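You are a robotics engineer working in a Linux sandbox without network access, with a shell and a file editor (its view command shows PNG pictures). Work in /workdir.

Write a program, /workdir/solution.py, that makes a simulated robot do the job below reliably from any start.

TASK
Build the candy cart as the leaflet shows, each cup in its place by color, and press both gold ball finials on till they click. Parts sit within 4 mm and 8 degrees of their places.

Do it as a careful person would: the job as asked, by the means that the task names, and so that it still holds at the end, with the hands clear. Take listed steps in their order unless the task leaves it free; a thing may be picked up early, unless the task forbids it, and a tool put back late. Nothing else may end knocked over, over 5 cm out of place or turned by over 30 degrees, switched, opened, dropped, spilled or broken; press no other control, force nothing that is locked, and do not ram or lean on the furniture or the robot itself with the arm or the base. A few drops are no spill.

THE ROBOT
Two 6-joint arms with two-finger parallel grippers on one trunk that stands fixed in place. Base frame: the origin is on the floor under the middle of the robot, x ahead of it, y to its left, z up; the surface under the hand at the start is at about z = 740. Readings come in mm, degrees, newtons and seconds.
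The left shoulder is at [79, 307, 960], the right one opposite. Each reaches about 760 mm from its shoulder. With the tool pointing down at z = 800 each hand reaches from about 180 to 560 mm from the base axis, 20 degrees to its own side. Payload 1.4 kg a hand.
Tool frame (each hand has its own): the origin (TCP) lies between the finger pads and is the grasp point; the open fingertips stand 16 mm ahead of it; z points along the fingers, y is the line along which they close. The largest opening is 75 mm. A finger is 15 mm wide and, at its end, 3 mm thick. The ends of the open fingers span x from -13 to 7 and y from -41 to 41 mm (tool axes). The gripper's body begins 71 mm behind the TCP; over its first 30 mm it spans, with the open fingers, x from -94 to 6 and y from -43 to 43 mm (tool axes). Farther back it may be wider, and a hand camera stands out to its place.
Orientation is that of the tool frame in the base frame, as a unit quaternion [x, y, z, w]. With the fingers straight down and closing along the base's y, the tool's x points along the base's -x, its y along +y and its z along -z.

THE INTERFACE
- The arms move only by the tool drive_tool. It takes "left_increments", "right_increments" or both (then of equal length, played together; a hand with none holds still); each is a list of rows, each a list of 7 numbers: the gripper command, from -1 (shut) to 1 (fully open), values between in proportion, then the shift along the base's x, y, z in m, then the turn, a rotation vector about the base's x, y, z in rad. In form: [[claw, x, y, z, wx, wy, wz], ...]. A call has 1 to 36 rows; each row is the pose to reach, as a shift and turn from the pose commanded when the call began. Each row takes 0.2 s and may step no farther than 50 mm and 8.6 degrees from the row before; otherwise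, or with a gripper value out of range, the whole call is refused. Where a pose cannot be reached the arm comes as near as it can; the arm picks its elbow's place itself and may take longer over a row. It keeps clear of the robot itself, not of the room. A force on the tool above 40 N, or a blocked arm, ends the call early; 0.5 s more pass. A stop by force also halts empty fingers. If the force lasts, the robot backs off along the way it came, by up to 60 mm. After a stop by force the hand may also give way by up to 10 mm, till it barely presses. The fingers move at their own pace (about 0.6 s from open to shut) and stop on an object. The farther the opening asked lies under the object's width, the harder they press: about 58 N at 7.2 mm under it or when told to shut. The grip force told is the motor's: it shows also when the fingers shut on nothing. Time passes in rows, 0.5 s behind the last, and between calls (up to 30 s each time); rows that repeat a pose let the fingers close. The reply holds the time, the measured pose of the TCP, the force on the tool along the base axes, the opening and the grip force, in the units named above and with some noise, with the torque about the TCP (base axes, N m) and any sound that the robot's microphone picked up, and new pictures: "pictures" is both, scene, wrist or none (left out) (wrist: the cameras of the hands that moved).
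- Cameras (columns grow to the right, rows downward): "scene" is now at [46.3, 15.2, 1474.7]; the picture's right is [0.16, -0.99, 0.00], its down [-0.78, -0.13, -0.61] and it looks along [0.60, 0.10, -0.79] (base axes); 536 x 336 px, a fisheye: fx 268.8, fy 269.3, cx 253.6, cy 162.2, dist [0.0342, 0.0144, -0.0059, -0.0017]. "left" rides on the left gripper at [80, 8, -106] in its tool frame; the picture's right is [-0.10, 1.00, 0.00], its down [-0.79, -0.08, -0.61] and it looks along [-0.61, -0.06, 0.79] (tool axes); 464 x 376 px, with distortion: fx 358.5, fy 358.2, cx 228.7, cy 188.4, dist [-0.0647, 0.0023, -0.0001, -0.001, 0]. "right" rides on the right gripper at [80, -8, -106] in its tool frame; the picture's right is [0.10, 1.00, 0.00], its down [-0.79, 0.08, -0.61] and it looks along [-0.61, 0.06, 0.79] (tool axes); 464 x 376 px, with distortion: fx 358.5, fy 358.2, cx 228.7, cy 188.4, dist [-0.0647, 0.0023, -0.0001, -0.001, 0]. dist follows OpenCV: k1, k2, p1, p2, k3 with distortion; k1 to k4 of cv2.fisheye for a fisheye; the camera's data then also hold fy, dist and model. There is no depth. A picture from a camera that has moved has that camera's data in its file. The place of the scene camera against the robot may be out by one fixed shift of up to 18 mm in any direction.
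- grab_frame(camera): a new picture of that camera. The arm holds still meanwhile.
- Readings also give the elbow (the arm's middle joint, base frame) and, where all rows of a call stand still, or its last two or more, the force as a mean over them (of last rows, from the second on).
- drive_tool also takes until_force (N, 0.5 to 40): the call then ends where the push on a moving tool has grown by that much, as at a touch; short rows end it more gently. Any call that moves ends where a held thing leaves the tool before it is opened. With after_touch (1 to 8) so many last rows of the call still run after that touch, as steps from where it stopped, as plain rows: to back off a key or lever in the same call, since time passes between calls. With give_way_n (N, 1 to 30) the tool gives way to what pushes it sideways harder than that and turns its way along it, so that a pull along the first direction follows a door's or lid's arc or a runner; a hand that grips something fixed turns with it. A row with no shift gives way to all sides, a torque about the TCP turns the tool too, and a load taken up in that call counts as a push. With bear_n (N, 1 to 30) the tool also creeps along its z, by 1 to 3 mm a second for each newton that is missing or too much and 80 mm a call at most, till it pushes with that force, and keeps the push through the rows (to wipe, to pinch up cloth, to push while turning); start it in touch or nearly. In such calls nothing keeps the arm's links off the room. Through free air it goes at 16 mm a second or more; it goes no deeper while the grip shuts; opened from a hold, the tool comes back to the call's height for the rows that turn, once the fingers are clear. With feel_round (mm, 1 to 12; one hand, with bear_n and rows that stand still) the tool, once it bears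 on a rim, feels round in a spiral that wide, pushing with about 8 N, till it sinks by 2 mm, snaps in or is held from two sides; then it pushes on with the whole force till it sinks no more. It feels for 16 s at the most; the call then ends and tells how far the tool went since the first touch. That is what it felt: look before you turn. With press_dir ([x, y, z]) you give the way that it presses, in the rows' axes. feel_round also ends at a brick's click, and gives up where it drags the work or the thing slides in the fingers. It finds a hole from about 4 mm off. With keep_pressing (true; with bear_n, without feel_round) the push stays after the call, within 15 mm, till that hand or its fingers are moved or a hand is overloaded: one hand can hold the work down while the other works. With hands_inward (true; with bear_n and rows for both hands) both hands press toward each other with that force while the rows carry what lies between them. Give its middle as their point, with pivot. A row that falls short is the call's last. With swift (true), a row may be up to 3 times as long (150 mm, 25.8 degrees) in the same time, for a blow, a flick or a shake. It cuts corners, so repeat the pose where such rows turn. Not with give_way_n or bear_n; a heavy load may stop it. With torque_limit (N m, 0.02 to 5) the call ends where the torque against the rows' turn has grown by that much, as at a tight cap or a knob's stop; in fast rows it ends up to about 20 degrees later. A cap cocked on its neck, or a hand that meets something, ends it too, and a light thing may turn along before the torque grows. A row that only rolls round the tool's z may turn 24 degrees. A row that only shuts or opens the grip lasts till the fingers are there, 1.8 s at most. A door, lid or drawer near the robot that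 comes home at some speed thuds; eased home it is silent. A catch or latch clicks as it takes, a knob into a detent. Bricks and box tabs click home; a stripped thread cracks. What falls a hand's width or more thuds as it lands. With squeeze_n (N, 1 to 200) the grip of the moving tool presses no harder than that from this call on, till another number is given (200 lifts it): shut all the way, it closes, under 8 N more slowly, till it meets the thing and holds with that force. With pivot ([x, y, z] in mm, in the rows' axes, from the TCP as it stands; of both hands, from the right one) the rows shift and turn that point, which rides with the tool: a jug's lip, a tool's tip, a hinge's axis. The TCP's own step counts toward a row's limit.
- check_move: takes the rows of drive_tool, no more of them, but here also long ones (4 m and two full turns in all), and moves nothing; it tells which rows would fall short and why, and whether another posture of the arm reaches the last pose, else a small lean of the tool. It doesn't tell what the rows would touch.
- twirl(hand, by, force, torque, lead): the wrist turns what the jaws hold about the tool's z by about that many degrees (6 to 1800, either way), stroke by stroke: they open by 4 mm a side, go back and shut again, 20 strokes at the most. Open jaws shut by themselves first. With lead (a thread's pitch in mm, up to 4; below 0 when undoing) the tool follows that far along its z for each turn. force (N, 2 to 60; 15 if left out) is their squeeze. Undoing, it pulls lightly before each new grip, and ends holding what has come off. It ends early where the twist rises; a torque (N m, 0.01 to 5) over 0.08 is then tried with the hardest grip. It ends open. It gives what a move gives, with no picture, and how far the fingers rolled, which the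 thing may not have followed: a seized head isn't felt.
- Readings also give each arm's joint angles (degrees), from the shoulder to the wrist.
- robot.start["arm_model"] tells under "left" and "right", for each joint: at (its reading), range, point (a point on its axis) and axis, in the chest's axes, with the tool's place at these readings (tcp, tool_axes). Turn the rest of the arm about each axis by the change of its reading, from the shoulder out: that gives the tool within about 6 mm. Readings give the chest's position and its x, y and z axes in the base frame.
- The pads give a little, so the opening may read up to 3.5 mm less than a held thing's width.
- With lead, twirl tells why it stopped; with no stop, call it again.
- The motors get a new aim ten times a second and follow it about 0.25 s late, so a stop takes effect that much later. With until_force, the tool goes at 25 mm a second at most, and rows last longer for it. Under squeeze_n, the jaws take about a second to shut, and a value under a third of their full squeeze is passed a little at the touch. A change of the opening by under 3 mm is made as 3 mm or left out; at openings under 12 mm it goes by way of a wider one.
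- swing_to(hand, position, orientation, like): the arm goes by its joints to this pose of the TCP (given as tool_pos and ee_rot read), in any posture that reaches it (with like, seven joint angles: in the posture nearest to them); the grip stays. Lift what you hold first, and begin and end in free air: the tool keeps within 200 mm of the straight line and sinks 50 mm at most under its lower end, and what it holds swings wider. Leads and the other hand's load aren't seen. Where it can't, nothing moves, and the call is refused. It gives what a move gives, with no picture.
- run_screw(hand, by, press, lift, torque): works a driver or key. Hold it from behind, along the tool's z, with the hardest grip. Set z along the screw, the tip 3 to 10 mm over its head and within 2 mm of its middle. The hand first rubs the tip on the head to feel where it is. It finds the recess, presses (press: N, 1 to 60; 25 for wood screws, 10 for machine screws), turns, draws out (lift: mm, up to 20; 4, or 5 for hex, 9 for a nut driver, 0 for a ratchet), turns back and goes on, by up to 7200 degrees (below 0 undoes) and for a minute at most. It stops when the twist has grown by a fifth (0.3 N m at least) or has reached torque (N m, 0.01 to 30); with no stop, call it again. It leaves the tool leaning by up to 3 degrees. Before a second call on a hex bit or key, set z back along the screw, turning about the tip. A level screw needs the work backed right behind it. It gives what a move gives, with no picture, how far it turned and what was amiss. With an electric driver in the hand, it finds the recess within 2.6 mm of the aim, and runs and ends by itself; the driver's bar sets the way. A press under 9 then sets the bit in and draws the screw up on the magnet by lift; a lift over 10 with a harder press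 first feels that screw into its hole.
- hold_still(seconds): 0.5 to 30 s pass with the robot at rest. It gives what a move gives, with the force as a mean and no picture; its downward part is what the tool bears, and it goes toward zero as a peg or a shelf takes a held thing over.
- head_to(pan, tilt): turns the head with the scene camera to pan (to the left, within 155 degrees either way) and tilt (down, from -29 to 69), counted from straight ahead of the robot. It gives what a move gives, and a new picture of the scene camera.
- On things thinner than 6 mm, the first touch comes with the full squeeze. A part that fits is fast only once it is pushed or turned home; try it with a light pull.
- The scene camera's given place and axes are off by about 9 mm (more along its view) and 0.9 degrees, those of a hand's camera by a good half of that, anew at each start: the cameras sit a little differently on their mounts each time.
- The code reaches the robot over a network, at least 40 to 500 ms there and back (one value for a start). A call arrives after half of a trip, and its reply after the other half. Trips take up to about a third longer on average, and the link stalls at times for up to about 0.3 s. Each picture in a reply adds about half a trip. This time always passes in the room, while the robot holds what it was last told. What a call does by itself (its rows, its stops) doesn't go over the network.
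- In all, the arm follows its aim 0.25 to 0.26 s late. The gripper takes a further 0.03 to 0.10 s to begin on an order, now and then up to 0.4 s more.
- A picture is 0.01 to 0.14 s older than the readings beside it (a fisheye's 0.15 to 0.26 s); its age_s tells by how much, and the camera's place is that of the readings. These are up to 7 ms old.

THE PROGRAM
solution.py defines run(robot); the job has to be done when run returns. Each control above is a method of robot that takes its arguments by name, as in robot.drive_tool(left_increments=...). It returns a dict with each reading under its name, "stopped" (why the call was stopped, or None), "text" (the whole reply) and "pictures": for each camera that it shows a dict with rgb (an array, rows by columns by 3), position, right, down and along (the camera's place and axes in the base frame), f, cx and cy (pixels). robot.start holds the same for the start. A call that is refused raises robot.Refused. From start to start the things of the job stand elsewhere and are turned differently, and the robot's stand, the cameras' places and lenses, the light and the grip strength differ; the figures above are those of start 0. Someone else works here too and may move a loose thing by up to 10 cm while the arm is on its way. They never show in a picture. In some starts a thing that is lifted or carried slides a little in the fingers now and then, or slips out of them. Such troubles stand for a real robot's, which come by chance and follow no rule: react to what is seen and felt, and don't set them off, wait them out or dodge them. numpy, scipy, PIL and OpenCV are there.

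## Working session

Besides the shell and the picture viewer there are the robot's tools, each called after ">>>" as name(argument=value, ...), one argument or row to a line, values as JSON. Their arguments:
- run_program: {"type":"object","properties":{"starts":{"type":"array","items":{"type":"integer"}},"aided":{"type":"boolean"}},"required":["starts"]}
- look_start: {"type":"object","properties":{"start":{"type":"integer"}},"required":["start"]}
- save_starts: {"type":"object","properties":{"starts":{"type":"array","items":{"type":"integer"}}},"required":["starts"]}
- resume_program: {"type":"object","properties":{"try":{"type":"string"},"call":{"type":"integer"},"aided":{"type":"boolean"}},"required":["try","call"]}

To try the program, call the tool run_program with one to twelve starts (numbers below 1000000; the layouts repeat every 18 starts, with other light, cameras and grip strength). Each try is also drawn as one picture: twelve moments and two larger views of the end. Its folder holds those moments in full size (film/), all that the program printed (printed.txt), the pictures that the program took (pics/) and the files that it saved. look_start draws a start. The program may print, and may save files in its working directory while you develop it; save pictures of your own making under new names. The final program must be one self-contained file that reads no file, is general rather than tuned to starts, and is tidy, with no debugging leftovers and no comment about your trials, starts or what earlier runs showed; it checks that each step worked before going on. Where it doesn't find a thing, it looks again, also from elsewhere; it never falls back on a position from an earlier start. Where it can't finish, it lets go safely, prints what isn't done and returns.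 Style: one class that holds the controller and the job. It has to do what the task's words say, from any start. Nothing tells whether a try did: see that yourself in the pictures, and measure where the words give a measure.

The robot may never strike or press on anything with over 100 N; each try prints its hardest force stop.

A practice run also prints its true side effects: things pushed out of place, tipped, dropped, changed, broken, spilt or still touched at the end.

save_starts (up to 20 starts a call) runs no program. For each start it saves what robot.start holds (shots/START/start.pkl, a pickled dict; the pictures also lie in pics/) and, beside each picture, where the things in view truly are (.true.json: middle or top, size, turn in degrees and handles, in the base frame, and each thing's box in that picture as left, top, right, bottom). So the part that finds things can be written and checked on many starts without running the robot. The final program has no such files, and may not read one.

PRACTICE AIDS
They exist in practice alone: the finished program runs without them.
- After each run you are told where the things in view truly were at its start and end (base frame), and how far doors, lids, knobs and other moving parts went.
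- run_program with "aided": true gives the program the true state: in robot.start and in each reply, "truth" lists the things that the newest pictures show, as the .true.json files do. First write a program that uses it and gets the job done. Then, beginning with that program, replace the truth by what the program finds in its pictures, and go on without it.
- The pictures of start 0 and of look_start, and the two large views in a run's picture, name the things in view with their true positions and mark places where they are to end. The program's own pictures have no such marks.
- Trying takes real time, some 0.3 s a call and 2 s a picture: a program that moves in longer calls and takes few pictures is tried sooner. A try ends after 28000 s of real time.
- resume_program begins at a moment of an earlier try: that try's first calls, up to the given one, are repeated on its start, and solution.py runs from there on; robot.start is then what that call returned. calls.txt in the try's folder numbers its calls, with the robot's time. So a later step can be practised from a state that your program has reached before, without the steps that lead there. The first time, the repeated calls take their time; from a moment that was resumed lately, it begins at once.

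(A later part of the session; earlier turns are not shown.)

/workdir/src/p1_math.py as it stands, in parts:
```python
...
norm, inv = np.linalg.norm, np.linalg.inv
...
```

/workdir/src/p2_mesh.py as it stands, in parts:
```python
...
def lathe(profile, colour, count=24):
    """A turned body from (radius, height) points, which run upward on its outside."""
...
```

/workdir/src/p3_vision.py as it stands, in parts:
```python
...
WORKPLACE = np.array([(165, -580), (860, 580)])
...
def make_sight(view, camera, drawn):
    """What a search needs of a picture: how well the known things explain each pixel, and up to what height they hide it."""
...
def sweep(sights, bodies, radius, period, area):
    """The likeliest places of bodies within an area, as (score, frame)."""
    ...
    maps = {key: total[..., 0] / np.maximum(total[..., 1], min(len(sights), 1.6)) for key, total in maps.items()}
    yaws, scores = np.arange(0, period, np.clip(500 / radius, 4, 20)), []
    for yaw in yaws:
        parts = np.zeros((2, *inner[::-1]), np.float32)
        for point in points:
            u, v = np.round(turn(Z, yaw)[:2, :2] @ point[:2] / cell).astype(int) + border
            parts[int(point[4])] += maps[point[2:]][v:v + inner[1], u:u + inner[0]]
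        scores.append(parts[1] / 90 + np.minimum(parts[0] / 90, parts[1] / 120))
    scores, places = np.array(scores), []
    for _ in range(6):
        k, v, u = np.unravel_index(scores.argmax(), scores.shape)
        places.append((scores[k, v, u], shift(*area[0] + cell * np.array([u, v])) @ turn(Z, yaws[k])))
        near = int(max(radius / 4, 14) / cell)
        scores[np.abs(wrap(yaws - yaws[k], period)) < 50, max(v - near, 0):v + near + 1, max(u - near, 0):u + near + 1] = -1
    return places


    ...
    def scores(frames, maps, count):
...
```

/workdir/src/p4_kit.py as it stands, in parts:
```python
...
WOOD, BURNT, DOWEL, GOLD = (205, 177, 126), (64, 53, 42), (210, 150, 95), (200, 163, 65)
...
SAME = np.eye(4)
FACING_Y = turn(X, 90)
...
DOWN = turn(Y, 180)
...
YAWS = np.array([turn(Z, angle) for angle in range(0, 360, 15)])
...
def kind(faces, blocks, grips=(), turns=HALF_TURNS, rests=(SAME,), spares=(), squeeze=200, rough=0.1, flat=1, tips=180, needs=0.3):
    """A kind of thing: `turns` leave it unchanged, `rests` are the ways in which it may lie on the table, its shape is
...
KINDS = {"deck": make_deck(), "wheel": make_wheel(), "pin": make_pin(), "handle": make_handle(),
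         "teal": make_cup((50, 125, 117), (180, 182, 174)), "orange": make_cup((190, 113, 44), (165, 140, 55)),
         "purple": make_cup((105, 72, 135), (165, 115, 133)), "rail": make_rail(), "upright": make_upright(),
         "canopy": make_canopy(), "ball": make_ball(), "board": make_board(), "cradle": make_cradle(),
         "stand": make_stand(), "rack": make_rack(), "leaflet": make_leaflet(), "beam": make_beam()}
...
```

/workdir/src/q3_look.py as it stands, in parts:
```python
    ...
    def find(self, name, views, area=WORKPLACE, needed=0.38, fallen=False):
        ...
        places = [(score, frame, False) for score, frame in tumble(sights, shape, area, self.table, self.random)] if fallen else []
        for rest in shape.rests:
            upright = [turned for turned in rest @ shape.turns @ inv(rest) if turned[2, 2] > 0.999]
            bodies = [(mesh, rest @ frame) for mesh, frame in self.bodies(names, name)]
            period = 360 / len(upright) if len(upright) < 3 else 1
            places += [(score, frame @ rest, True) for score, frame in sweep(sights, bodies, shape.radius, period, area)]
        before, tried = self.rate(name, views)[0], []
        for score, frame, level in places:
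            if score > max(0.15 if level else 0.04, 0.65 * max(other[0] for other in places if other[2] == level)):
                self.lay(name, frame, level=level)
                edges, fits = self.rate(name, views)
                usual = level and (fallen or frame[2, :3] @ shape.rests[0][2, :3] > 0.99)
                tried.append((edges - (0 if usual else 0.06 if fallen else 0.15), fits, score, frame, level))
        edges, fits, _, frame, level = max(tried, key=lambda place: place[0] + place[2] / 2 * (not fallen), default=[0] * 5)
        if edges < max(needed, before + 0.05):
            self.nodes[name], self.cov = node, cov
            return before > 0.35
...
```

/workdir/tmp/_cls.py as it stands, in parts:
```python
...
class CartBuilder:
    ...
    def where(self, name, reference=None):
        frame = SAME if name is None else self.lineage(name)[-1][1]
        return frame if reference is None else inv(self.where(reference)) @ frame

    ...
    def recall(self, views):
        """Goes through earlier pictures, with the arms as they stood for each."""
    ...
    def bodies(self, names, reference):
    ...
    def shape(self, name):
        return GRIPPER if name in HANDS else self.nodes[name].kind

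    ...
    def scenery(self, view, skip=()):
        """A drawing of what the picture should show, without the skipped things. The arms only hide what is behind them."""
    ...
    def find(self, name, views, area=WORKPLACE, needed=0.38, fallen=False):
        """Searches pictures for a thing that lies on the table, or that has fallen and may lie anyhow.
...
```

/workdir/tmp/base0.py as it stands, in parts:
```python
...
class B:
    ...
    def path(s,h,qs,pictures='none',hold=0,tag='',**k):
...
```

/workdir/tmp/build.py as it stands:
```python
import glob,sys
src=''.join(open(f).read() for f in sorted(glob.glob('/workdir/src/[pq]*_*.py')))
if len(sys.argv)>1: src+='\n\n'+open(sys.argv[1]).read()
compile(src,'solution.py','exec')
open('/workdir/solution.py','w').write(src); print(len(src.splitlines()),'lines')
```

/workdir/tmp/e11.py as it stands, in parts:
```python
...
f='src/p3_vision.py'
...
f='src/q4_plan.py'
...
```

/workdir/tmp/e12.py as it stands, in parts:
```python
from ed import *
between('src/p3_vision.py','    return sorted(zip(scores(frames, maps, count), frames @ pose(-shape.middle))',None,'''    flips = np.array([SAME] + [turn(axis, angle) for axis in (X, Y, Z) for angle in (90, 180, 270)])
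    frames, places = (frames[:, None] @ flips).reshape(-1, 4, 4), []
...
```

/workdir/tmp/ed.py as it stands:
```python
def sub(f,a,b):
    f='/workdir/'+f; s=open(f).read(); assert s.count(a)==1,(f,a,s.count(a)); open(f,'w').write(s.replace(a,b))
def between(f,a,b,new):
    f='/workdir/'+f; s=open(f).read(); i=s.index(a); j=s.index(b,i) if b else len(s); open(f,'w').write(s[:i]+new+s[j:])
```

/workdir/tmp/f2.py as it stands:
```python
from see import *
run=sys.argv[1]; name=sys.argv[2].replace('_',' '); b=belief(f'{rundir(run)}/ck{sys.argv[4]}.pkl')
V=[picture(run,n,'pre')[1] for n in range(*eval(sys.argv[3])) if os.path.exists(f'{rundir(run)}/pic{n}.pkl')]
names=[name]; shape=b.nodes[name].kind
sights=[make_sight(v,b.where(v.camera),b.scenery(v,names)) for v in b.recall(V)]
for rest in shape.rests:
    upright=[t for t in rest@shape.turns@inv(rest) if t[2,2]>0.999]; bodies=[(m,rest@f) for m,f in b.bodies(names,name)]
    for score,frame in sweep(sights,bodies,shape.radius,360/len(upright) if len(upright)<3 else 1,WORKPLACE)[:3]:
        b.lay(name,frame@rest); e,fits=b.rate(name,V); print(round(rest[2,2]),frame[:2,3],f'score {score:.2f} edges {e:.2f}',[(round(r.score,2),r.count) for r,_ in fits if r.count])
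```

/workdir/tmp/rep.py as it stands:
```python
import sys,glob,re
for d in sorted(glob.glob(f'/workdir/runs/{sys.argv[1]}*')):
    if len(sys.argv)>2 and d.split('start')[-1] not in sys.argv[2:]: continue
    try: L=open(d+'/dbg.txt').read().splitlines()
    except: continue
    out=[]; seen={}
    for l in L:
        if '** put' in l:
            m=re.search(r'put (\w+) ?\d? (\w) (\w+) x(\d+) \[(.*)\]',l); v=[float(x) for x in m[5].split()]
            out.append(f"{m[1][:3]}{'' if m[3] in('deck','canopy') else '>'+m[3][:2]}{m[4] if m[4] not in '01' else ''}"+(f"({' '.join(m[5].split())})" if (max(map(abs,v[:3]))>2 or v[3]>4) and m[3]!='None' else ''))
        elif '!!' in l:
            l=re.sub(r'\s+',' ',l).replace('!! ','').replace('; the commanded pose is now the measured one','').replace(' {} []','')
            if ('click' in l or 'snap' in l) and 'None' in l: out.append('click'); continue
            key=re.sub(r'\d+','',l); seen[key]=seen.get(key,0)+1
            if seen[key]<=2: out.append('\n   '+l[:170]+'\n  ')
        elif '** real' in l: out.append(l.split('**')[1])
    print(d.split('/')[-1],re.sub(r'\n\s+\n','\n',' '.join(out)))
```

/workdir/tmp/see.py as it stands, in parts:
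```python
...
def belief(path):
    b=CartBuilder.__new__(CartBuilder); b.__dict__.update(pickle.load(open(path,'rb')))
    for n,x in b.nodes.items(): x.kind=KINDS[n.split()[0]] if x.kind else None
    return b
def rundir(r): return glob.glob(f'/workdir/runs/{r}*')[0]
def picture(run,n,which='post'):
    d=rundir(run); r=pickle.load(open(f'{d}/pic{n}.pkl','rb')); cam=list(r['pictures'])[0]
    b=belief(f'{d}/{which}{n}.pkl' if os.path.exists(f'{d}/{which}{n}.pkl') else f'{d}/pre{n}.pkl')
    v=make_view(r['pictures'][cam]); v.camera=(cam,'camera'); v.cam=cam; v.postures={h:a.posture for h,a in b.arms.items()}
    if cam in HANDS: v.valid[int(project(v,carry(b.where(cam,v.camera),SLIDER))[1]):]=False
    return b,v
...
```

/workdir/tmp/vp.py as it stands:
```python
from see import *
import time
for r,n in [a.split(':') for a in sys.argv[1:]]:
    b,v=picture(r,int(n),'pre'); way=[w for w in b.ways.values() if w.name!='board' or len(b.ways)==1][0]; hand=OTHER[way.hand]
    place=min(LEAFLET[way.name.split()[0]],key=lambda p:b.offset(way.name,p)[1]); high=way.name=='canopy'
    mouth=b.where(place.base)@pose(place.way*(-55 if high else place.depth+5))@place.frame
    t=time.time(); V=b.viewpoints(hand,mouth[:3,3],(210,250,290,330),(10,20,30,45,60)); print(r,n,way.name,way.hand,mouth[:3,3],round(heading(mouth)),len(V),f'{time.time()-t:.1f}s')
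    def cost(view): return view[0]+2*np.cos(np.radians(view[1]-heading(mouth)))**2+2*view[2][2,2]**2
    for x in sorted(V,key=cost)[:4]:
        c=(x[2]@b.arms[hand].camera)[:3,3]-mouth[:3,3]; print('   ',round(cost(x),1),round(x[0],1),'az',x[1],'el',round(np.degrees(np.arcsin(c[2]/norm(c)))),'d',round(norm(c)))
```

View /tmp/see.png

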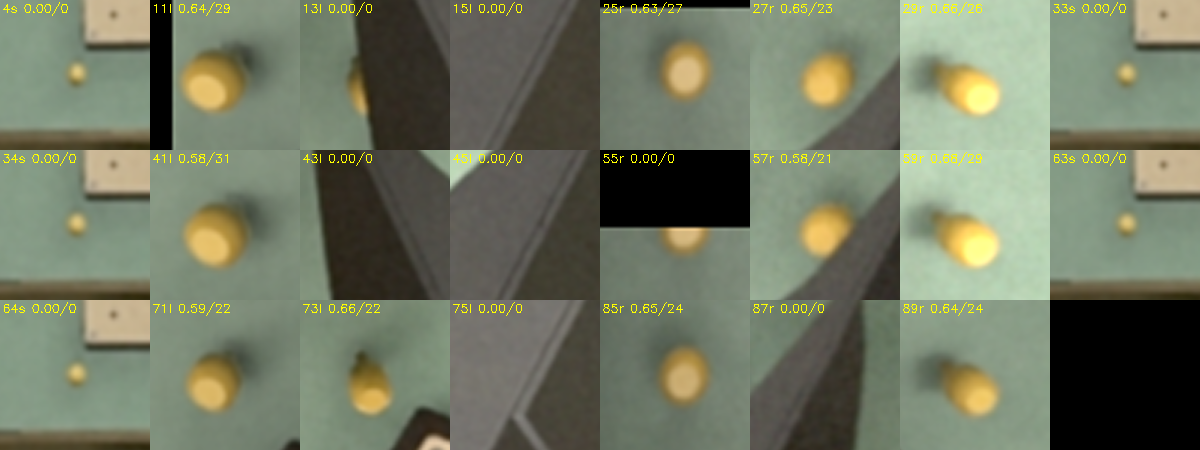

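```bash
cd /workdir/tmp; cat dev.py | head -8; cp ../solution.py /tmp/keep.py; cp ../runs/034_start57/solution.py ../solution.py; OMP_NUM_THREADS=1 python3 f2.py 034_start57 pin_2 "(0,31)" 60 | cut -c1-200; cp /tmp/keep.py ../solution.py
```

```text
import sys,pickle,glob,json,time,os
for _f in sorted(glob.glob('/workdir/src/p*_*.py')): exec(compile(open(_f).read(),_f,'exec'))
open('/workdir/tmp/_cls.py','w').write(''.join(open(f).read() for f in sorted(glob.glob('/workdir/src/q*_*.py')))); exec(compile(open('/workdir/tmp/_cls.py').read(),'/workdir/tmp/_cls.py','exec'))
np.set_printoptions(precision=2,suppress=True,linewidth=170)
def load(run):
    return pickle.load(open(glob.glob(f'/workdir/runs/{run}*/log.pkl')[0],'rb'))
_c={}
def pics(run):
1 [282.5 -52.5] score 0.43 edges 0.62 [(np.float64(0.63), 29), (np.float64(0.64), 27), (np.float64(0.65), 25), (np.float64(0.65), 27)]
1 [ 447.5 -490. ] score 0.37 edges 0.26 [(np.float64(0.27), 10), (np.float64(0.29), 28)]
1 [ 465.  -532.5] score 0.33 edges 0.14 [(np.float64(0.19), 11), (np.float64(0.14), 28)]
0 [ 470. -515.] score 0.39 edges 0.20 [(np.float64(0.22), 11), (np.float64(0.22), 38)]
0 [ 455. -535.] score 0.39 edges 0.13 [(np.float64(0.25), 12), (np.float64(0.11), 43)]
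0 [ 435. -510.] score 0.39 edges 0.23 [(np.float64(0.27), 13), (np.float64(0.24), 45)]
-1 [285.  -52.5] score 0.43 edges 0.38 [(np.float64(0.39), 41), (np.float64(0.57), 26), (np.float64(0.32), 33), (np.float64(0.34), 35)]
-1 [ 452.5 -495. ] score 0.35 edges 0.23 [(np.float64(0.14), 12), (np.float64(0.29), 38)]
-1 [ 460. -510.] score 0.30 edges 0.12 [(np.float64(0.3), 9), (np.float64(0.1), 43)]
```

```bash
cd /workdir/tmp; cat > f3.py <<'EOF'
from see import *
run='034_start57'; name='pin 2'
K=kind(lathe([(0, 0), (2.25, 0), (2.25, 10.8), (2.8, 10.85), (6.35, 14.1), (6.35, 25.2), (5.6, 27.5), (4.3, 29), (0, 29)], GOLD, 20),KINDS['pin'].blocks,KINDS['pin'].grips,YAWS,[SAME,FACING_Y,DOWN])
for label,k in (('new',KINDS['pin']),('old',K)):
  KINDS['pin']=k
  for rng,ck in (((0,31),'pre33'),((34,61),'ck60')):
    b=belief(f'{rundir(run)}/{ck}.pkl')
    V=[picture(run,n,'pre')[1] for n in range(*rng) if os.path.exists(f'{rundir(run)}/pic{n}.pkl')]
    names=[name]; shape=b.nodes[name].kind
    sights=[make_sight(v,b.where(v.camera),b.scenery(v,names)) for v in b.recall(V)]
    rest=shape.rests[0]; bodies=[(m,rest@f) for m,f in b.bodies(names,name)]
    print(label,ck,[(f[:2,3].round().tolist(),round(float(s),2)) for s,f in sweep(sights,bodies,shape.radius,1,WORKPLACE)],b.find(name,V),b.where(name)[:3,3])
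EOF
OMP_NUM_THREADS=1 python3 f3.py | cut -c1-260
```

```text
new pre33 [([448.0, -490.0], 0.36), ([428.0, -502.0], 0.33), ([462.0, -532.0], 0.33), ([455.0, -510.0], 0.32), ([282.0, -52.0], 0.32), ([422.0, -522.0], 0.28)] True [283.45 -52.15 740.  ]
new ck60 [([448.0, -490.0], 0.36), ([285.0, -52.0], 0.35), ([465.0, -532.0], 0.33), ([430.0, -540.0], 0.32), ([432.0, -500.0], 0.32), ([455.0, -505.0], 0.32)] True [286.7  -52.38 739.99]
old pre33 [([448.0, -492.0], 0.41), ([452.0, -510.0], 0.39), ([460.0, -530.0], 0.39), ([430.0, -500.0], 0.38), ([422.0, -522.0], 0.33), ([445.0, -530.0], 0.29)] False [   0.    0. 5000.]
old ck60 [([448.0, -490.0], 0.41), ([455.0, -510.0], 0.39), ([430.0, -540.0], 0.38), ([465.0, -532.0], 0.38), ([432.0, -500.0], 0.37), ([445.0, -542.0], 0.35)] False [   0.    0. 5000.]
```

```bash
cd /workdir/tmp; cat > e22.py <<'EOF'
from ed import *
sub('src/p3_vision.py','''    scores, places = np.array(scores), []
    for _ in range(6):
        k, v, u = np.unravel_index(scores.argmax(), scores.shape)
''','''    scores, places, crowded = np.array(scores), [], np.zeros(inner[::-1])
    for _ in range(10):
        k, v, u = np.unravel_index((scores - crowded).argmax(), scores.shape)
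        crowded += 0.06 * (norm(np.indices(crowded.shape).T - [v, u], axis=2).T < 80 / cell)
''')
EOF
python3 e22.py; python3 build.py x_dev.py; OMP_NUM_THREADS=1 python3 f3.py | cut -c1-300; OMP_NUM_THREADS=1 python3 vp.py 034_start54:246 034_start58:312 034_start58:143 2>&1 | head -20
```

```text
2294 lines
new pre33 [([448.0, -490.0], 0.36), ([282.0, -52.0], 0.32), ([428.0, -502.0], 0.33), ([462.0, -532.0], 0.33), ([455.0, -510.0], 0.32), ([398.0, -580.0], 0.12), ([235.0, -140.0], 0.11), ([240.0, -380.0], 0.1), ([232.0, -508.0], 0.1), ([238.0, 118.0], 0.09)] True [283.45 -52.15 740.  ]
new ck60 [([448.0, -490.0], 0.36), ([285.0, -52.0], 0.35), ([465.0, -532.0], 0.33), ([430.0, -540.0], 0.32), ([432.0, -500.0], 0.32), ([238.0, -430.0], 0.13), ([238.0, -348.0], 0.12), ([240.0, -175.0], 0.11), ([238.0, -512.0], 0.1), ([240.0, 158.0], 0.1)] True [286.7  -52.38 739.99]
old pre33 [([448.0, -492.0], 0.41), ([452.0, -510.0], 0.39), ([282.0, -52.0], 0.27), ([460.0, -530.0], 0.39), ([430.0, -500.0], 0.38), ([410.0, -580.0], 0.25), ([235.0, -118.0], 0.13), ([238.0, -385.0], 0.12), ([232.0, -505.0], 0.12), ([238.0, 108.0], 0.1)] True [283.44 -52.18 740.  ]
old ck60 [([448.0, -490.0], 0.41), ([285.0, -52.0], 0.34), ([455.0, -510.0], 0.39), ([430.0, -540.0], 0.38), ([465.0, -532.0], 0.38), ([238.0, -375.0], 0.15), ([238.0, -170.0], 0.13), ([432.0, -500.0], 0.37), ([235.0, -498.0], 0.13), ([412.0, -580.0], 0.24)] True [286.72 -52.39 739.99]
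034_start54 246 pin 1 left [304.94 -66.3  796.4 ] 150 3 0.3s
    6.5 5.6 az 90 el 10 d 330
    17.7 15.8 az 15 el 20 d 330
    18.1 15.6 az 0 el 20 d 330
034_start58 312 pin 2 right [477.02  82.2  796.35] -169 151 0.2s
    5.5 3.0 az 0 el 10 d 250
    5.8 3.6 az 30 el 10 d 290
    5.8 3.4 az 15 el 10 d 250
    6.1 3.8 az 0 el 10 d 250
034_start58 143 wheel 2 left [443.46 239.83 786.29] -166 3 0.2s
    6.8 4.9 az 45 el 10 d 210
    9.6 7.7 az 45 el 10 d 250
    13.4 11.5 az 45 el 10 d 290
```

```bash
cd /workdir/tmp; sed -i 's/0.65 \* max(other\[0\]/0.55 * max(other[0]/' ../src/q3_look.py; python3 build.py x_dev.py; OMP_NUM_THREADS=1 python3 dry.py 0 9 14 | cut -c1-300
```

```text
2294 lines
The cart is built.
0 271 2221 decklNone wheel2l wheel1r pin2l boardrstand pin1l handlel tealr oranger purpler rail1l rail2l upright1l upright2l canopyr ball1r ball2r boardl ['[229] !! soft r [0.]', '[243] !! soft r [0.]'] [270] ** real 70 cpu 70
The cart is built.
9 270 2131 decklNone wheel2l wheel1l pin1rstand pin1l pin2r handlel tealr oranger purpler rail2l rail1l upright2l upright1l canopyr ball1r ball2r boardl ['[229] !! soft r [4.3]', '[243] !! soft r [0.]'] [269] ** real 37 cpu 108
The cart is built.
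14 265 2081 deckrNone wheel1r wheel2l pin2rNone pin2r pin1r handlel tealr oranger purpler rail1l rail2l upright2l upright1l canopyr ball1r ball2r boardl ['[223] !! soft r [0.]', '[237] !! soft r [0.]'] [264] ** real 115 cpu 223
```

>>> run_program(
  starts=[60,61,62,63,64,65],
)

```text
start 60: the program ran to its end; ended at 1338 s after 700 calls; force stops 0; side effects: none; picture: runs/035_start60/film.png
truly, at the start (base frame, mm): plywood cart deck middle [527.0, 103.0, 784.0], turned 112.0 degrees; pink cart wheel middle [345.0, 407.0, 791.0], turned -90.0 degrees; gold axle pin middle [567.0, -152.0, 754.0], turned 125.0 degrees; white scalloped rail middle [405.0, 355.0, 765.0], turned -90.0 degrees; white cart upright middle [530.0, 400.0, 817.0], turned -90.0 degrees; pink cart wheel middle [345.0, 303.0, 791.0], turned -90.0 degrees; white scalloped rail middle [465.0, 355.0, 765.0], turned -90.0 degrees; white cart upright middle [530.0, 310.0, 817.0], turned -90.0 degrees; teal candy cup middle [460.0, -206.0, 757.0], turned -98.0 degrees; orange candy cup middle [319.0, -354.0, 757.0], turned 97.0 degrees; purple candy cup middle [416.0, -131.0, 757.0], turned -53.0 degrees; striped canopy middle [722.0, -284.0, 759.0], turned -32.0 degrees; candy chalkboard middle [335.0, -187.0, 784.0], turned -90.0 degrees; cart handle middle [325.0, 120.0, 761.0], turned 0.0 degrees; gold ball finial middle [456.0, -262.0, 751.0], turned 10.0 degrees; gold ball finial middle [351.0, -248.0, 751.0], turned -45.0 degrees
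truly, at the end (base frame, mm): plywood cart deck middle [405.0, 28.0, 784.0], turned 30.0 degrees; pink cart wheel middle [423.0, 104.0, 786.0], turned 30.0 degrees; white scalloped rail middle [444.0, 5.0, 812.0], turned -150.0 degrees; white cart upright middle [508.0, 87.0, 864.0], turned 120.0 degrees; pink cart wheel middle [480.0, 4.0, 786.0], turned -150.0 degrees; white scalloped rail middle [406.0, 73.0, 812.0], turned -150.0 degrees; white cart upright middle [342.0, -8.0, 864.0], turned -60.0 degrees; teal candy cup middle [378.0, 13.0, 817.0], turned -83.0 degrees; orange candy cup middle [425.0, 39.0, 817.0], turned 139.0 degrees; purple candy cup middle [471.0, 66.0, 817.0], turned -8.0 degrees; striped canopy middle [425.0, 39.0, 920.0], turned 30.0 degrees; candy chalkboard middle [425.0, 39.0, 965.0], turned -150.0 degrees; cart handle middle [302.0, -31.0, 818.0], turned 30.0 degrees; gold ball finial middle [508.0, 87.0, 935.0], turned -34.0 degrees; gold ball finial middle [342.0, -8.0, 935.0], turned 59.0 degrees; white bearing disc middle [335.0, -645.0, 744.0], turned -90.0 degrees
The cart is built.

start 61: the program ran to its end; ended at 1240 s after 669 calls; force stops 0; side effects: none; picture: runs/035_start61/film.png
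truly, at the start (base frame, mm): plywood cart deck middle [510.0, 89.0, 784.0], turned -86.0 degrees; pink cart wheel middle [345.0, 407.0, 791.0], turned -90.0 degrees; gold axle pin middle [452.0, -128.0, 754.0], turned -169.0 degrees; white scalloped rail middle [405.0, 355.0, 765.0], turned -90.0 degrees; white cart upright middle [530.0, 400.0, 817.0], turned -90.0 degrees; pink cart wheel middle [345.0, 303.0, 791.0], turned -90.0 degrees; gold axle pin middle [482.0, -110.0, 754.0], turned 104.0 degrees; white scalloped rail middle [465.0, 355.0, 765.0], turned -90.0 degrees; white cart upright middle [530.0, 310.0, 817.0], turned -90.0 degrees; teal candy cup middle [438.0, -204.0, 757.0], turned -152.0 degrees; orange candy cup middle [473.0, -351.0, 757.0], turned -58.0 degrees; purple candy cup middle [312.0, -11.0, 757.0], turned 85.0 degrees; striped canopy middle [606.0, -246.0, 759.0], turned -80.0 degrees; candy chalkboard middle [335.0, -187.0, 784.0], turned -90.0 degrees; cart handle middle [325.0, 120.0, 761.0], turned 0.0 degrees; gold ball finial middle [290.0, -193.0, 751.0], turned -108.0 degrees
truly, at the end (base frame, mm): plywood cart deck middle [487.0, 7.0, 784.0], turned 150.0 degrees; pink cart wheel middle [469.0, 82.0, 786.0], turned 150.0 degrees; gold axle pin middle [477.0, 96.0, 794.0], turned 75.0 degrees; white scalloped rail middle [486.0, 52.0, 812.0], turned 150.0 degrees; white cart upright middle [549.0, -29.0, 864.0], turned -120.0 degrees; pink cart wheel middle [412.0, -17.0, 786.0], turned 150.0 degrees; white scalloped rail middle [447.0, -16.0, 812.0], turned 150.0 degrees; white cart upright middle [384.0, 65.0, 864.0], turned -120.0 degrees; teal candy cup middle [513.0, -9.0, 817.0], turned -162.0 degrees;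 orange candy cup middle [467.0, 19.0, 817.0], turned -66.0 degrees; purple candy cup middle [420.0, 45.0, 817.0], turned 177.0 degrees; striped canopy middle [466.0, 17.0, 920.0], turned -30.0 degrees; candy chalkboard middle [466.0, 17.0, 965.0], turned -30.0 degrees; cart handle middle [590.0, -52.0, 818.0], turned -30.0 degrees; gold ball finial middle [383.0, 65.0, 935.0], turned 150.0 degrees; gold ball finial middle [549.0, -30.0, 935.0], turned 67.0 degrees
The cart is built.

start 62: the program ran to its end; ended at 737 s after 305 calls; force stops 0; side effects: none; picture: runs/035_start62/film.png
truly, at the start (base frame, mm): plywood cart deck middle [557.0, 121.0, 784.0], turned 99.0 degrees; pink cart wheel middle [395.0, 407.0, 791.0], turned -90.0 degrees; white scalloped rail middle [455.0, 355.0, 765.0], turned -90.0 degrees; white cart upright middle [580.0, 400.0, 817.0], turned -90.0 degrees; pink cart wheel middle [395.0, 303.0, 791.0], turned -90.0 degrees; gold axle pin middle [354.0, -347.0, 754.0], turned 47.0 degrees; white scalloped rail middle [515.0, 355.0, 765.0], turned -90.0 degrees; white cart upright middle [580.0, 310.0, 817.0], turned -90.0 degrees; teal candy cup middle [450.0, -255.0, 757.0], turned -80.0 degrees; orange candy cup middle [465.0, -377.0, 757.0], turned 107.0 degrees; purple candy cup middle [552.0, -118.0, 757.0], turned -99.0 degrees; striped canopy middle [684.0, -286.0, 759.0], turned -33.0 degrees; candy chalkboard middle [385.0, -187.0, 784.0], turned -90.0 degrees; cart handle middle [375.0, 120.0, 761.0], turned 0.0 degrees; gold ball finial middle [476.0, -178.0, 751.0], turned -58.0 degrees; gold ball finial middle [397.0, -298.0, 751.0], turned 176.0 degrees
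truly, at the end (base frame, mm): plywood cart deck middle [404.0, -19.0, 784.0], turned -1.0 degrees; pink cart wheel middle [456.0, -77.0, 786.0], turned 179.0 degrees; white scalloped rail middle [455.0, 355.0, 765.0], turned -90.0 degrees; white cart upright middle [580.0, 400.0, 817.0], turned -90.0 degrees; pink cart wheel middle [457.0, 38.0, 786.0], turned 179.0 degrees; white scalloped rail middle [515.0, 355.0, 765.0], turned -90.0 degrees; white cart upright middle [580.0, 310.0, 817.0], turned -90.0 degrees; teal candy cup middle [450.0, -255.0, 757.0], turned -80.0 degrees; orange candy cup middle [465.0, -377.0, 757.0], turned 107.0 degrees; purple candy cup middle [552.0, -118.0, 757.0], turned -99.0 degrees; striped canopy middle [684.0, -286.0, 759.0], turned -33.0 degrees; candy chalkboard middle [385.0, -187.0, 784.0], turned -90.0 degrees; cart handle middle [375.0, 120.0, 761.0], turned 0.0 degrees; gold ball finial middle [476.0, -178.0, 751.0], turned -58.0 degrees; gold ball finial middle [397.0, -298.0, 751.0], turned 176.0 degrees; white bearing disc middle [385.0, -645.0, 744.0], turned -90.0 degrees
the pin 1 isn't where it was
the pin 1 isn't where it was
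the pin 1 isn't where it was
the pin 1 isn't where it was
the pin 1 isn't where it was
the pin 1 isn't where it was
the pin 1 isn't where it was
the pin 1 isn't where it was
the pin 1 isn't where it was
the pin 1 isn't where it was
Not fitted: pin 1, handle, teal, orange, purple, rail 1, rail 2, upright 1, upright 2, canopy, ball 1, ball 2, board

start 63: the program ran to its end; ended at 1178 s after 652 calls; force stops 0; side effects: none; picture: runs/035_start63/film.png
truly, at the start (base frame, mm): plywood cart deck middle [596.0, 60.0, 784.0], turned -103.0 degrees; pink cart wheel middle [395.0, 357.0, 791.0], turned -90.0 degrees; gold axle pin middle [635.0, -118.0, 754.0], turned 130.0 degrees; white scalloped rail middle [455.0, 305.0, 765.0], turned -90.0 degrees; white cart upright middle [580.0, 350.0, 817.0], turned -90.0 degrees; pink cart wheel middle [395.0, 253.0, 791.0], turned -90.0 degrees; gold axle pin middle [519.0, -215.0, 754.0], turned 156.0 degrees; white scalloped rail middle [515.0, 305.0, 765.0], turned -90.0 degrees; white cart upright middle [580.0, 260.0, 817.0], turned -90.0 degrees; teal candy cup middle [472.0, -241.0, 757.0], turned -177.0 degrees; orange candy cup middle [484.0, -363.0, 757.0], turned 59.0 degrees; purple candy cup middle [444.0, -160.0, 757.0], turned -25.0 degrees; striped canopy middle [601.0, -275.0, 759.0], turned -90.0 degrees; candy chalkboard middle [385.0, -237.0, 784.0], turned -90.0 degrees; cart handle middle [375.0, 70.0, 761.0], turned 0.0 degrees; gold ball finial middle [407.0, -401.0, 751.0], turned 39.0 degrees
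truly, at the end (base frame, mm): plywood cart deck middle [526.0, -23.0, 784.0], turned 168.0 degrees; pink cart wheel middle [486.0, 44.0, 786.0], turned 168.0 degrees; white scalloped rail middle [496.0, -56.0, 812.0], turned 168.0 degrees; white cart upright middle [411.0, 1.0, 864.0], turned -102.0 degrees; pink cart wheel middle [462.0, -68.0, 786.0], turned 168.0 degrees; gold axle pin middle [489.0, 60.0, 794.0], turned 64.0 degrees; white scalloped rail middle [512.0, 20.0, 812.0], turned 168.0 degrees; white cart upright middle [597.0, -38.0, 864.0], turned -102.0 degrees; teal candy cup middle [557.0, -29.0, 817.0], turned -172.0 degrees; orange candy cup middle [505.0, -18.0, 817.0], turned 69.0 degrees; purple candy cup middle [452.0, -6.0, 817.0], turned -33.0 degrees; striped canopy middle [504.0, -18.0, 920.0], turned -12.0 degrees; candy chalkboard middle [504.0, -18.0, 965.0], turned 168.0 degrees; cart handle middle [641.0, -47.0, 818.0], turned -12.0 degrees; gold ball finial middle [597.0, -38.0, 935.0], turned 42.0 degrees; gold ball finial middle [411.0, 1.0, 935.0], turned -103.0 degrees
the right arm has no free way
The cart is built.

start 64: the program ran to its end; ended at 1216 s after 710 calls; force stops 0; side effects: none; picture: runs/035_start64/film.png
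truly, at the start (base frame, mm): plywood cart deck middle [518.0, 128.0, 784.0], turned -178.0 degrees; pink cart wheel middle [345.0, 407.0, 791.0], turned -90.0 degrees; gold axle pin middle [316.0, 0.0, 754.0], turned 72.0 degrees; white scalloped rail middle [405.0, 355.0, 765.0], turned -90.0 degrees; white cart upright middle [530.0, 400.0, 817.0], turned -90.0 degrees; pink cart wheel middle [345.0, 303.0, 791.0], turned -90.0 degrees; gold axle pin middle [522.0, 9.0, 754.0], turned -126.0 degrees; white scalloped rail middle [465.0, 355.0, 765.0], turned -90.0 degrees; teal candy cup middle [410.0, -222.0, 757.0], turned -99.0 degrees; orange candy cup middle [540.0, -411.0, 757.0], turned -89.0 degrees; purple candy cup middle [413.0, -112.0, 757.0], turned -115.0 degrees; striped canopy middle [621.0, -252.0, 759.0], turned 11.0 degrees; candy chalkboard middle [335.0, -187.0, 784.0], turned -90.0 degrees; cart handle middle [325.0, 120.0, 761.0], turned 0.0 degrees; gold ball finial middle [426.0, -327.0, 751.0], turned -119.0 degrees; gold ball finial middle [434.0, -397.0, 751.0], turned 176.0 degrees
truly, at the end (base frame, mm): plywood cart deck middle [487.0, 97.0, 784.0], turned -180.0 degrees; pink cart wheel middle [434.0, 154.0, 786.0], turned -180.0 degrees; white scalloped rail middle [464.0, 136.0, 812.0], turned -180.0 degrees; white cart upright middle [559.0, 97.0, 864.0], turned -89.0 degrees; pink cart wheel middle [434.0, 39.0, 786.0], turned 0.0 degrees; white scalloped rail middle [464.0, 58.0, 812.0], turned -180.0 degrees; white cart upright middle [369.0, 96.0, 864.0], turned -90.0 degrees; teal candy cup middle [519.0, 98.0, 817.0], turned -127.0 degrees; orange candy cup middle [464.0, 96.0, 817.0], turned -52.0 degrees; purple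 candy cup middle [410.0, 97.0, 817.0], turned -91.0 degrees; striped canopy middle [464.0, 97.0, 920.0], turned 0.0 degrees; candy chalkboard middle [464.0, 97.0, 965.0], turned 0.0 degrees; cart handle middle [605.0, 98.0, 818.0], turned 0.0 degrees; gold ball finial middle [560.0, 97.0, 935.0], turned -44.0 degrees; gold ball finial middle [368.0, 96.0, 935.0], turned -172.0 degrees; white bearing disc middle [335.0, -645.0, 744.0], turned -90.0 degrees
the right arm has no free way
The cart is built.

start 65: the program ran to its end; ended at 1972 s after 1053 calls; force stops 0; side effects: none; picture: runs/035_start65/film.png
truly, at the start (base frame, mm): plywood cart deck middle [461.0, 125.0, 784.0], turned 88.0 degrees; pink cart wheel middle [345.0, 407.0, 791.0], turned -90.0 degrees; gold axle pin middle [373.0, -303.0, 754.0], turned 91.0 degrees; white scalloped rail middle [405.0, 355.0, 765.0], turned -90.0 degrees; white cart upright middle [530.0, 400.0, 817.0], turned -90.0 degrees; pink cart wheel middle [345.0, 303.0, 791.0], turned -90.0 degrees; gold axle pin middle [404.0, -382.0, 754.0], turned -86.0 degrees; white scalloped rail middle [465.0, 355.0, 765.0], turned -90.0 degrees; white cart upright middle [530.0, 310.0, 817.0], turned -90.0 degrees; teal candy cup middle [500.0, -264.0, 757.0], turned 90.0 degrees; orange candy cup middle [418.0, -331.0, 757.0], turned -177.0 degrees; purple candy cup middle [387.0, -99.0, 757.0], turned -46.0 degrees; striped canopy middle [604.0, -258.0, 759.0], turned 83.0 degrees; candy chalkboard middle [335.0, -187.0, 784.0], turned -90.0 degrees; cart handle middle [325.0, 120.0, 761.0], turned 0.0 degrees; gold ball finial middle [391.0, -208.0, 751.0], turned 168.0 degrees
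truly, at the end (base frame, mm): plywood cart deck middle [401.0, 38.0, 784.0], turned 31.0 degrees; pink cart wheel middle [418.0, 114.0, 786.0], turned 31.0 degrees; gold axle pin middle [410.0, 128.0, 794.0], turned 75.0 degrees; white scalloped rail middle [441.0, 17.0, 812.0], turned -149.0 degrees; white cart upright middle [503.0, 99.0, 864.0], turned 121.0 degrees; pink cart wheel middle [476.0, 16.0, 786.0], turned -149.0 degrees; white scalloped rail middle [402.0, 84.0, 812.0], turned -149.0 degrees; white cart upright middle [339.0, 2.0, 864.0], turned -59.0 degrees; teal candy cup middle [374.0, 22.0, 817.0], turned 123.0 degrees; orange candy cup middle [421.0, 49.0, 817.0], turned -130.0 degrees; purple candy cup middle [468.0, 77.0, 817.0], turned -28.0 degrees; striped canopy middle [421.0, 50.0, 920.0], turned 31.0 degrees; candy chalkboard middle [420.0, 50.0, 965.0], turned -149.0 degrees; cart handle middle [301.0, -23.0, 818.0], turned 31.0 degrees; gold ball finial middle [503.0, 99.0, 935.0], turned -55.0 degrees; gold ball finial middle [339.0, 1.0, 935.0], turned -99.0 degrees
the right arm can't reach
the right arm has no free way
the right arm has no free way
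the right arm has no free way
no arm can fit the orange
no arm can fit the orange
no arm can fit the orange
no arm can fit the orange
no arm can fit the orange
no arm can fit the orange
no arm can fit the orange
no arm can fit the orange
no arm can fit the orange
Not fitted: orange
```

```bash
cd /workdir/tmp; python3 rep.py 035 | cut -c1-260
```

```text
035_start60 dec>No whe whe pin2 pin2 han tea ora pur rai rai upr2 upr3 can2 click bal click bal boa2  real 1914 cpu 283
035_start61 dec>No whe2 whe pin2 pin2 
   [205] find deck 2 False [466. 18. 805.8] -> [466. 18. 805.8] [-0. -0. 1.]
   [209] find deck 2 False [466. 18. 805.8] -> [466. 18. 805.8] [-0. -0. 1.]
   han tea ora 
   [293] find deck 2 False [467.6 18. 805.8] -> [467.6 18. 805.8] [0. 0. 1.]
   pur rai rai upr upr4 can click bal click bal2 boa  real 1747 cpu 257
035_start62 dec>No whe whe pin 
   [145] TROUBLE the pin 1 isn't where it was
   [159] at pin 1 None [ 416.9 -162.1 754.5] x [ 1. -0. -0.] y [ 0. 1. -0.] z [0. 0. 1.]
   [162] TROUBLE the pin 1 isn't where it was
   [176] at pin 1 None [ 416.9 -162.1 754.5] x [ 1. -0. -0.] y [ 0. 1. -0.] z [0. 0. 1.]
    real 942 cpu 234
035_start63 dec>No whe whe pin>st pin2 pin han 
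   [270] TROUBLE the right arm has no free way
   tea>No tea ora pur rai rai upr upr can click bal2 click bal boa  real 1573 cpu 220
035_start64 dec>No whe whe pin pin3 han tea ora pur rai rai upr2 upr2 can2 click bal 
   [601] TROUBLE the right arm has no free way
   bal>No bal>No click bal2 boa  real 1705 cpu 261
035_start65 dec>No whe3 whe2 pin pin han tea ora2(-0.4 0.5 2.2 2.1) pur rai rai4 upr3 upr3 
   [616] TROUBLE the right arm can't reach
   [617] TROUBLE the right arm has no free way
   [618] TROUBLE the right arm has no free way
   can>No can click bal click bal2 boa3 
   [857] TROUBLE no arm can fit the orange
   [869] find orange 3 False [422.5 49.9 802.9] -> [422.5 49.9 802.9] [ 0.1 -0. 1. ]
   [895] find orange 14 False [422.4 49.5 803.1] -> [422.4 49.5 803.1] [ 0.1 -0. 1. ]
   [895] at orange deck [423.4 48.9 820.1] x [ 0.7 0.7 -0. ] y [-0.7 0.7 0.1] z [ 0.1 -0. 1. ]
   [895] TROUBLE no arm can fit the orange
   [907] at orange deck [423.4 48.9 820.1] x [ 0.7 0.7 -0. ] y [-0.7 0.7 0.1] z [ 0.1 -0. 1. ]
   [919] at orange deck [423.4 48.9 820. ] x [ 0.7 0.7 -0. ] y [-0.7 0.7 0.1] z [ 0.1 -0. 1. ]
   [931] at orange deck [423.4 48.9 820. ] x [ 0.7 0.7 -0. ] y [-0.7 0.7 0.1] z [ 0.1 -0. 1. ]
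   [943] find orange 3 False [422.4 49.6 803. ] -> [422.4 49.6 803. ] [ 0.1 -0. 1. ]
    real 2602 cpu 518
```

```bash
cd /workdir/tmp; ls; wc -l ../src/*.py; ls ../runs | tail -15
```

```text
P_canopy.pkl
P_cradle.pkl
P_deck.pkl
P_finger.pkl
P_handle.pkl
P_pin.pkl
P_rail.pkl
P_upright.pkl
P_wheel.pkl
_cls.py
a.png
a1.py
a2.py
a3.py
a4.py
a_play.py
a_rep.py
a_rep2.py
ana.py
ana2.py
ana2_0.pkl
ana2_15.pkl
ana3.py
b.png
base0.py
build.py
cal010.pkl
cal1.py
cal2.py
cal3.py
cal4.py
cal4_0.pkl
cal4_1.pkl
cal5.py
cal6.py
cfg.json
cl0.pkl
cl9.pkl
deckposes.pkl
deckposes2.pkl
det.py
dev.py
dry.py
e1.py
e10.py
e11.py
e12.py
e13.py
e14.py
e15.py
e16.py
e17.py
e18.py
e19.py
e2.py
e20.py
e21.py
e22.py
e3.py
e4.py
e5.py
e6.py
e7.py
e8.py
e9.py
ed.py
end.py
f2.py
f3.py
fall.py
fine1.py
inhand.py
kin.py
layouts.py
lib.py
lost.py
m_ball.py
m_deck.py
m_deck2.py
m_finger.py
m_finger2.py
m_more.py
m_more2.py
m_parts.py
mock.py
mont.py
o1.txt
o2.txt
pinfit.py
plan.py
rep.py
see.py
seeks.py
show.py
st.py
stiff.py
surv.py
t.py
top.py
trials.py
vp.py
vp2.py
vp3.py
w0.pkl
w1.pkl
w10.pkl
w11.pkl
w12.pkl
w13.pkl
w14.pkl
w15.pkl
w16.pkl
w17.pkl
w2.pkl
w2.py
w3.pkl
w3.py
w4.pkl
w5.pkl
w6.pkl
w7.pkl
w8.pkl
w9.pkl
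why.py
x_bench.py
x_both.py
x_dev.py
x_press.py
x_rep.py
x_survey.py
x_tmp.py
x_try.py
z.py
zoom.py
   111 ../src/p1_math.py
    80 ../src/p2_mesh.py
   383 ../src/p3_vision.py
   263 ../src/p4_kit.py
   142 ../src/p5_arm.py
   134 ../src/q1_belief.py
    92 ../src/q2_move.py
   277 ../src/q3_look.py
   290 ../src/q4_plan.py
   254 ../src/q5_hand.py
   168 ../src/q6_job.py
     4 ../src/q7_run.py
  2198 total
033_start38
033_start42
033_start43
034_start54
034_start55
034_start56
034_start57
034_start58
034_start59
035_start60
035_start61
035_start62
035_start63
035_start64
035_start65
```

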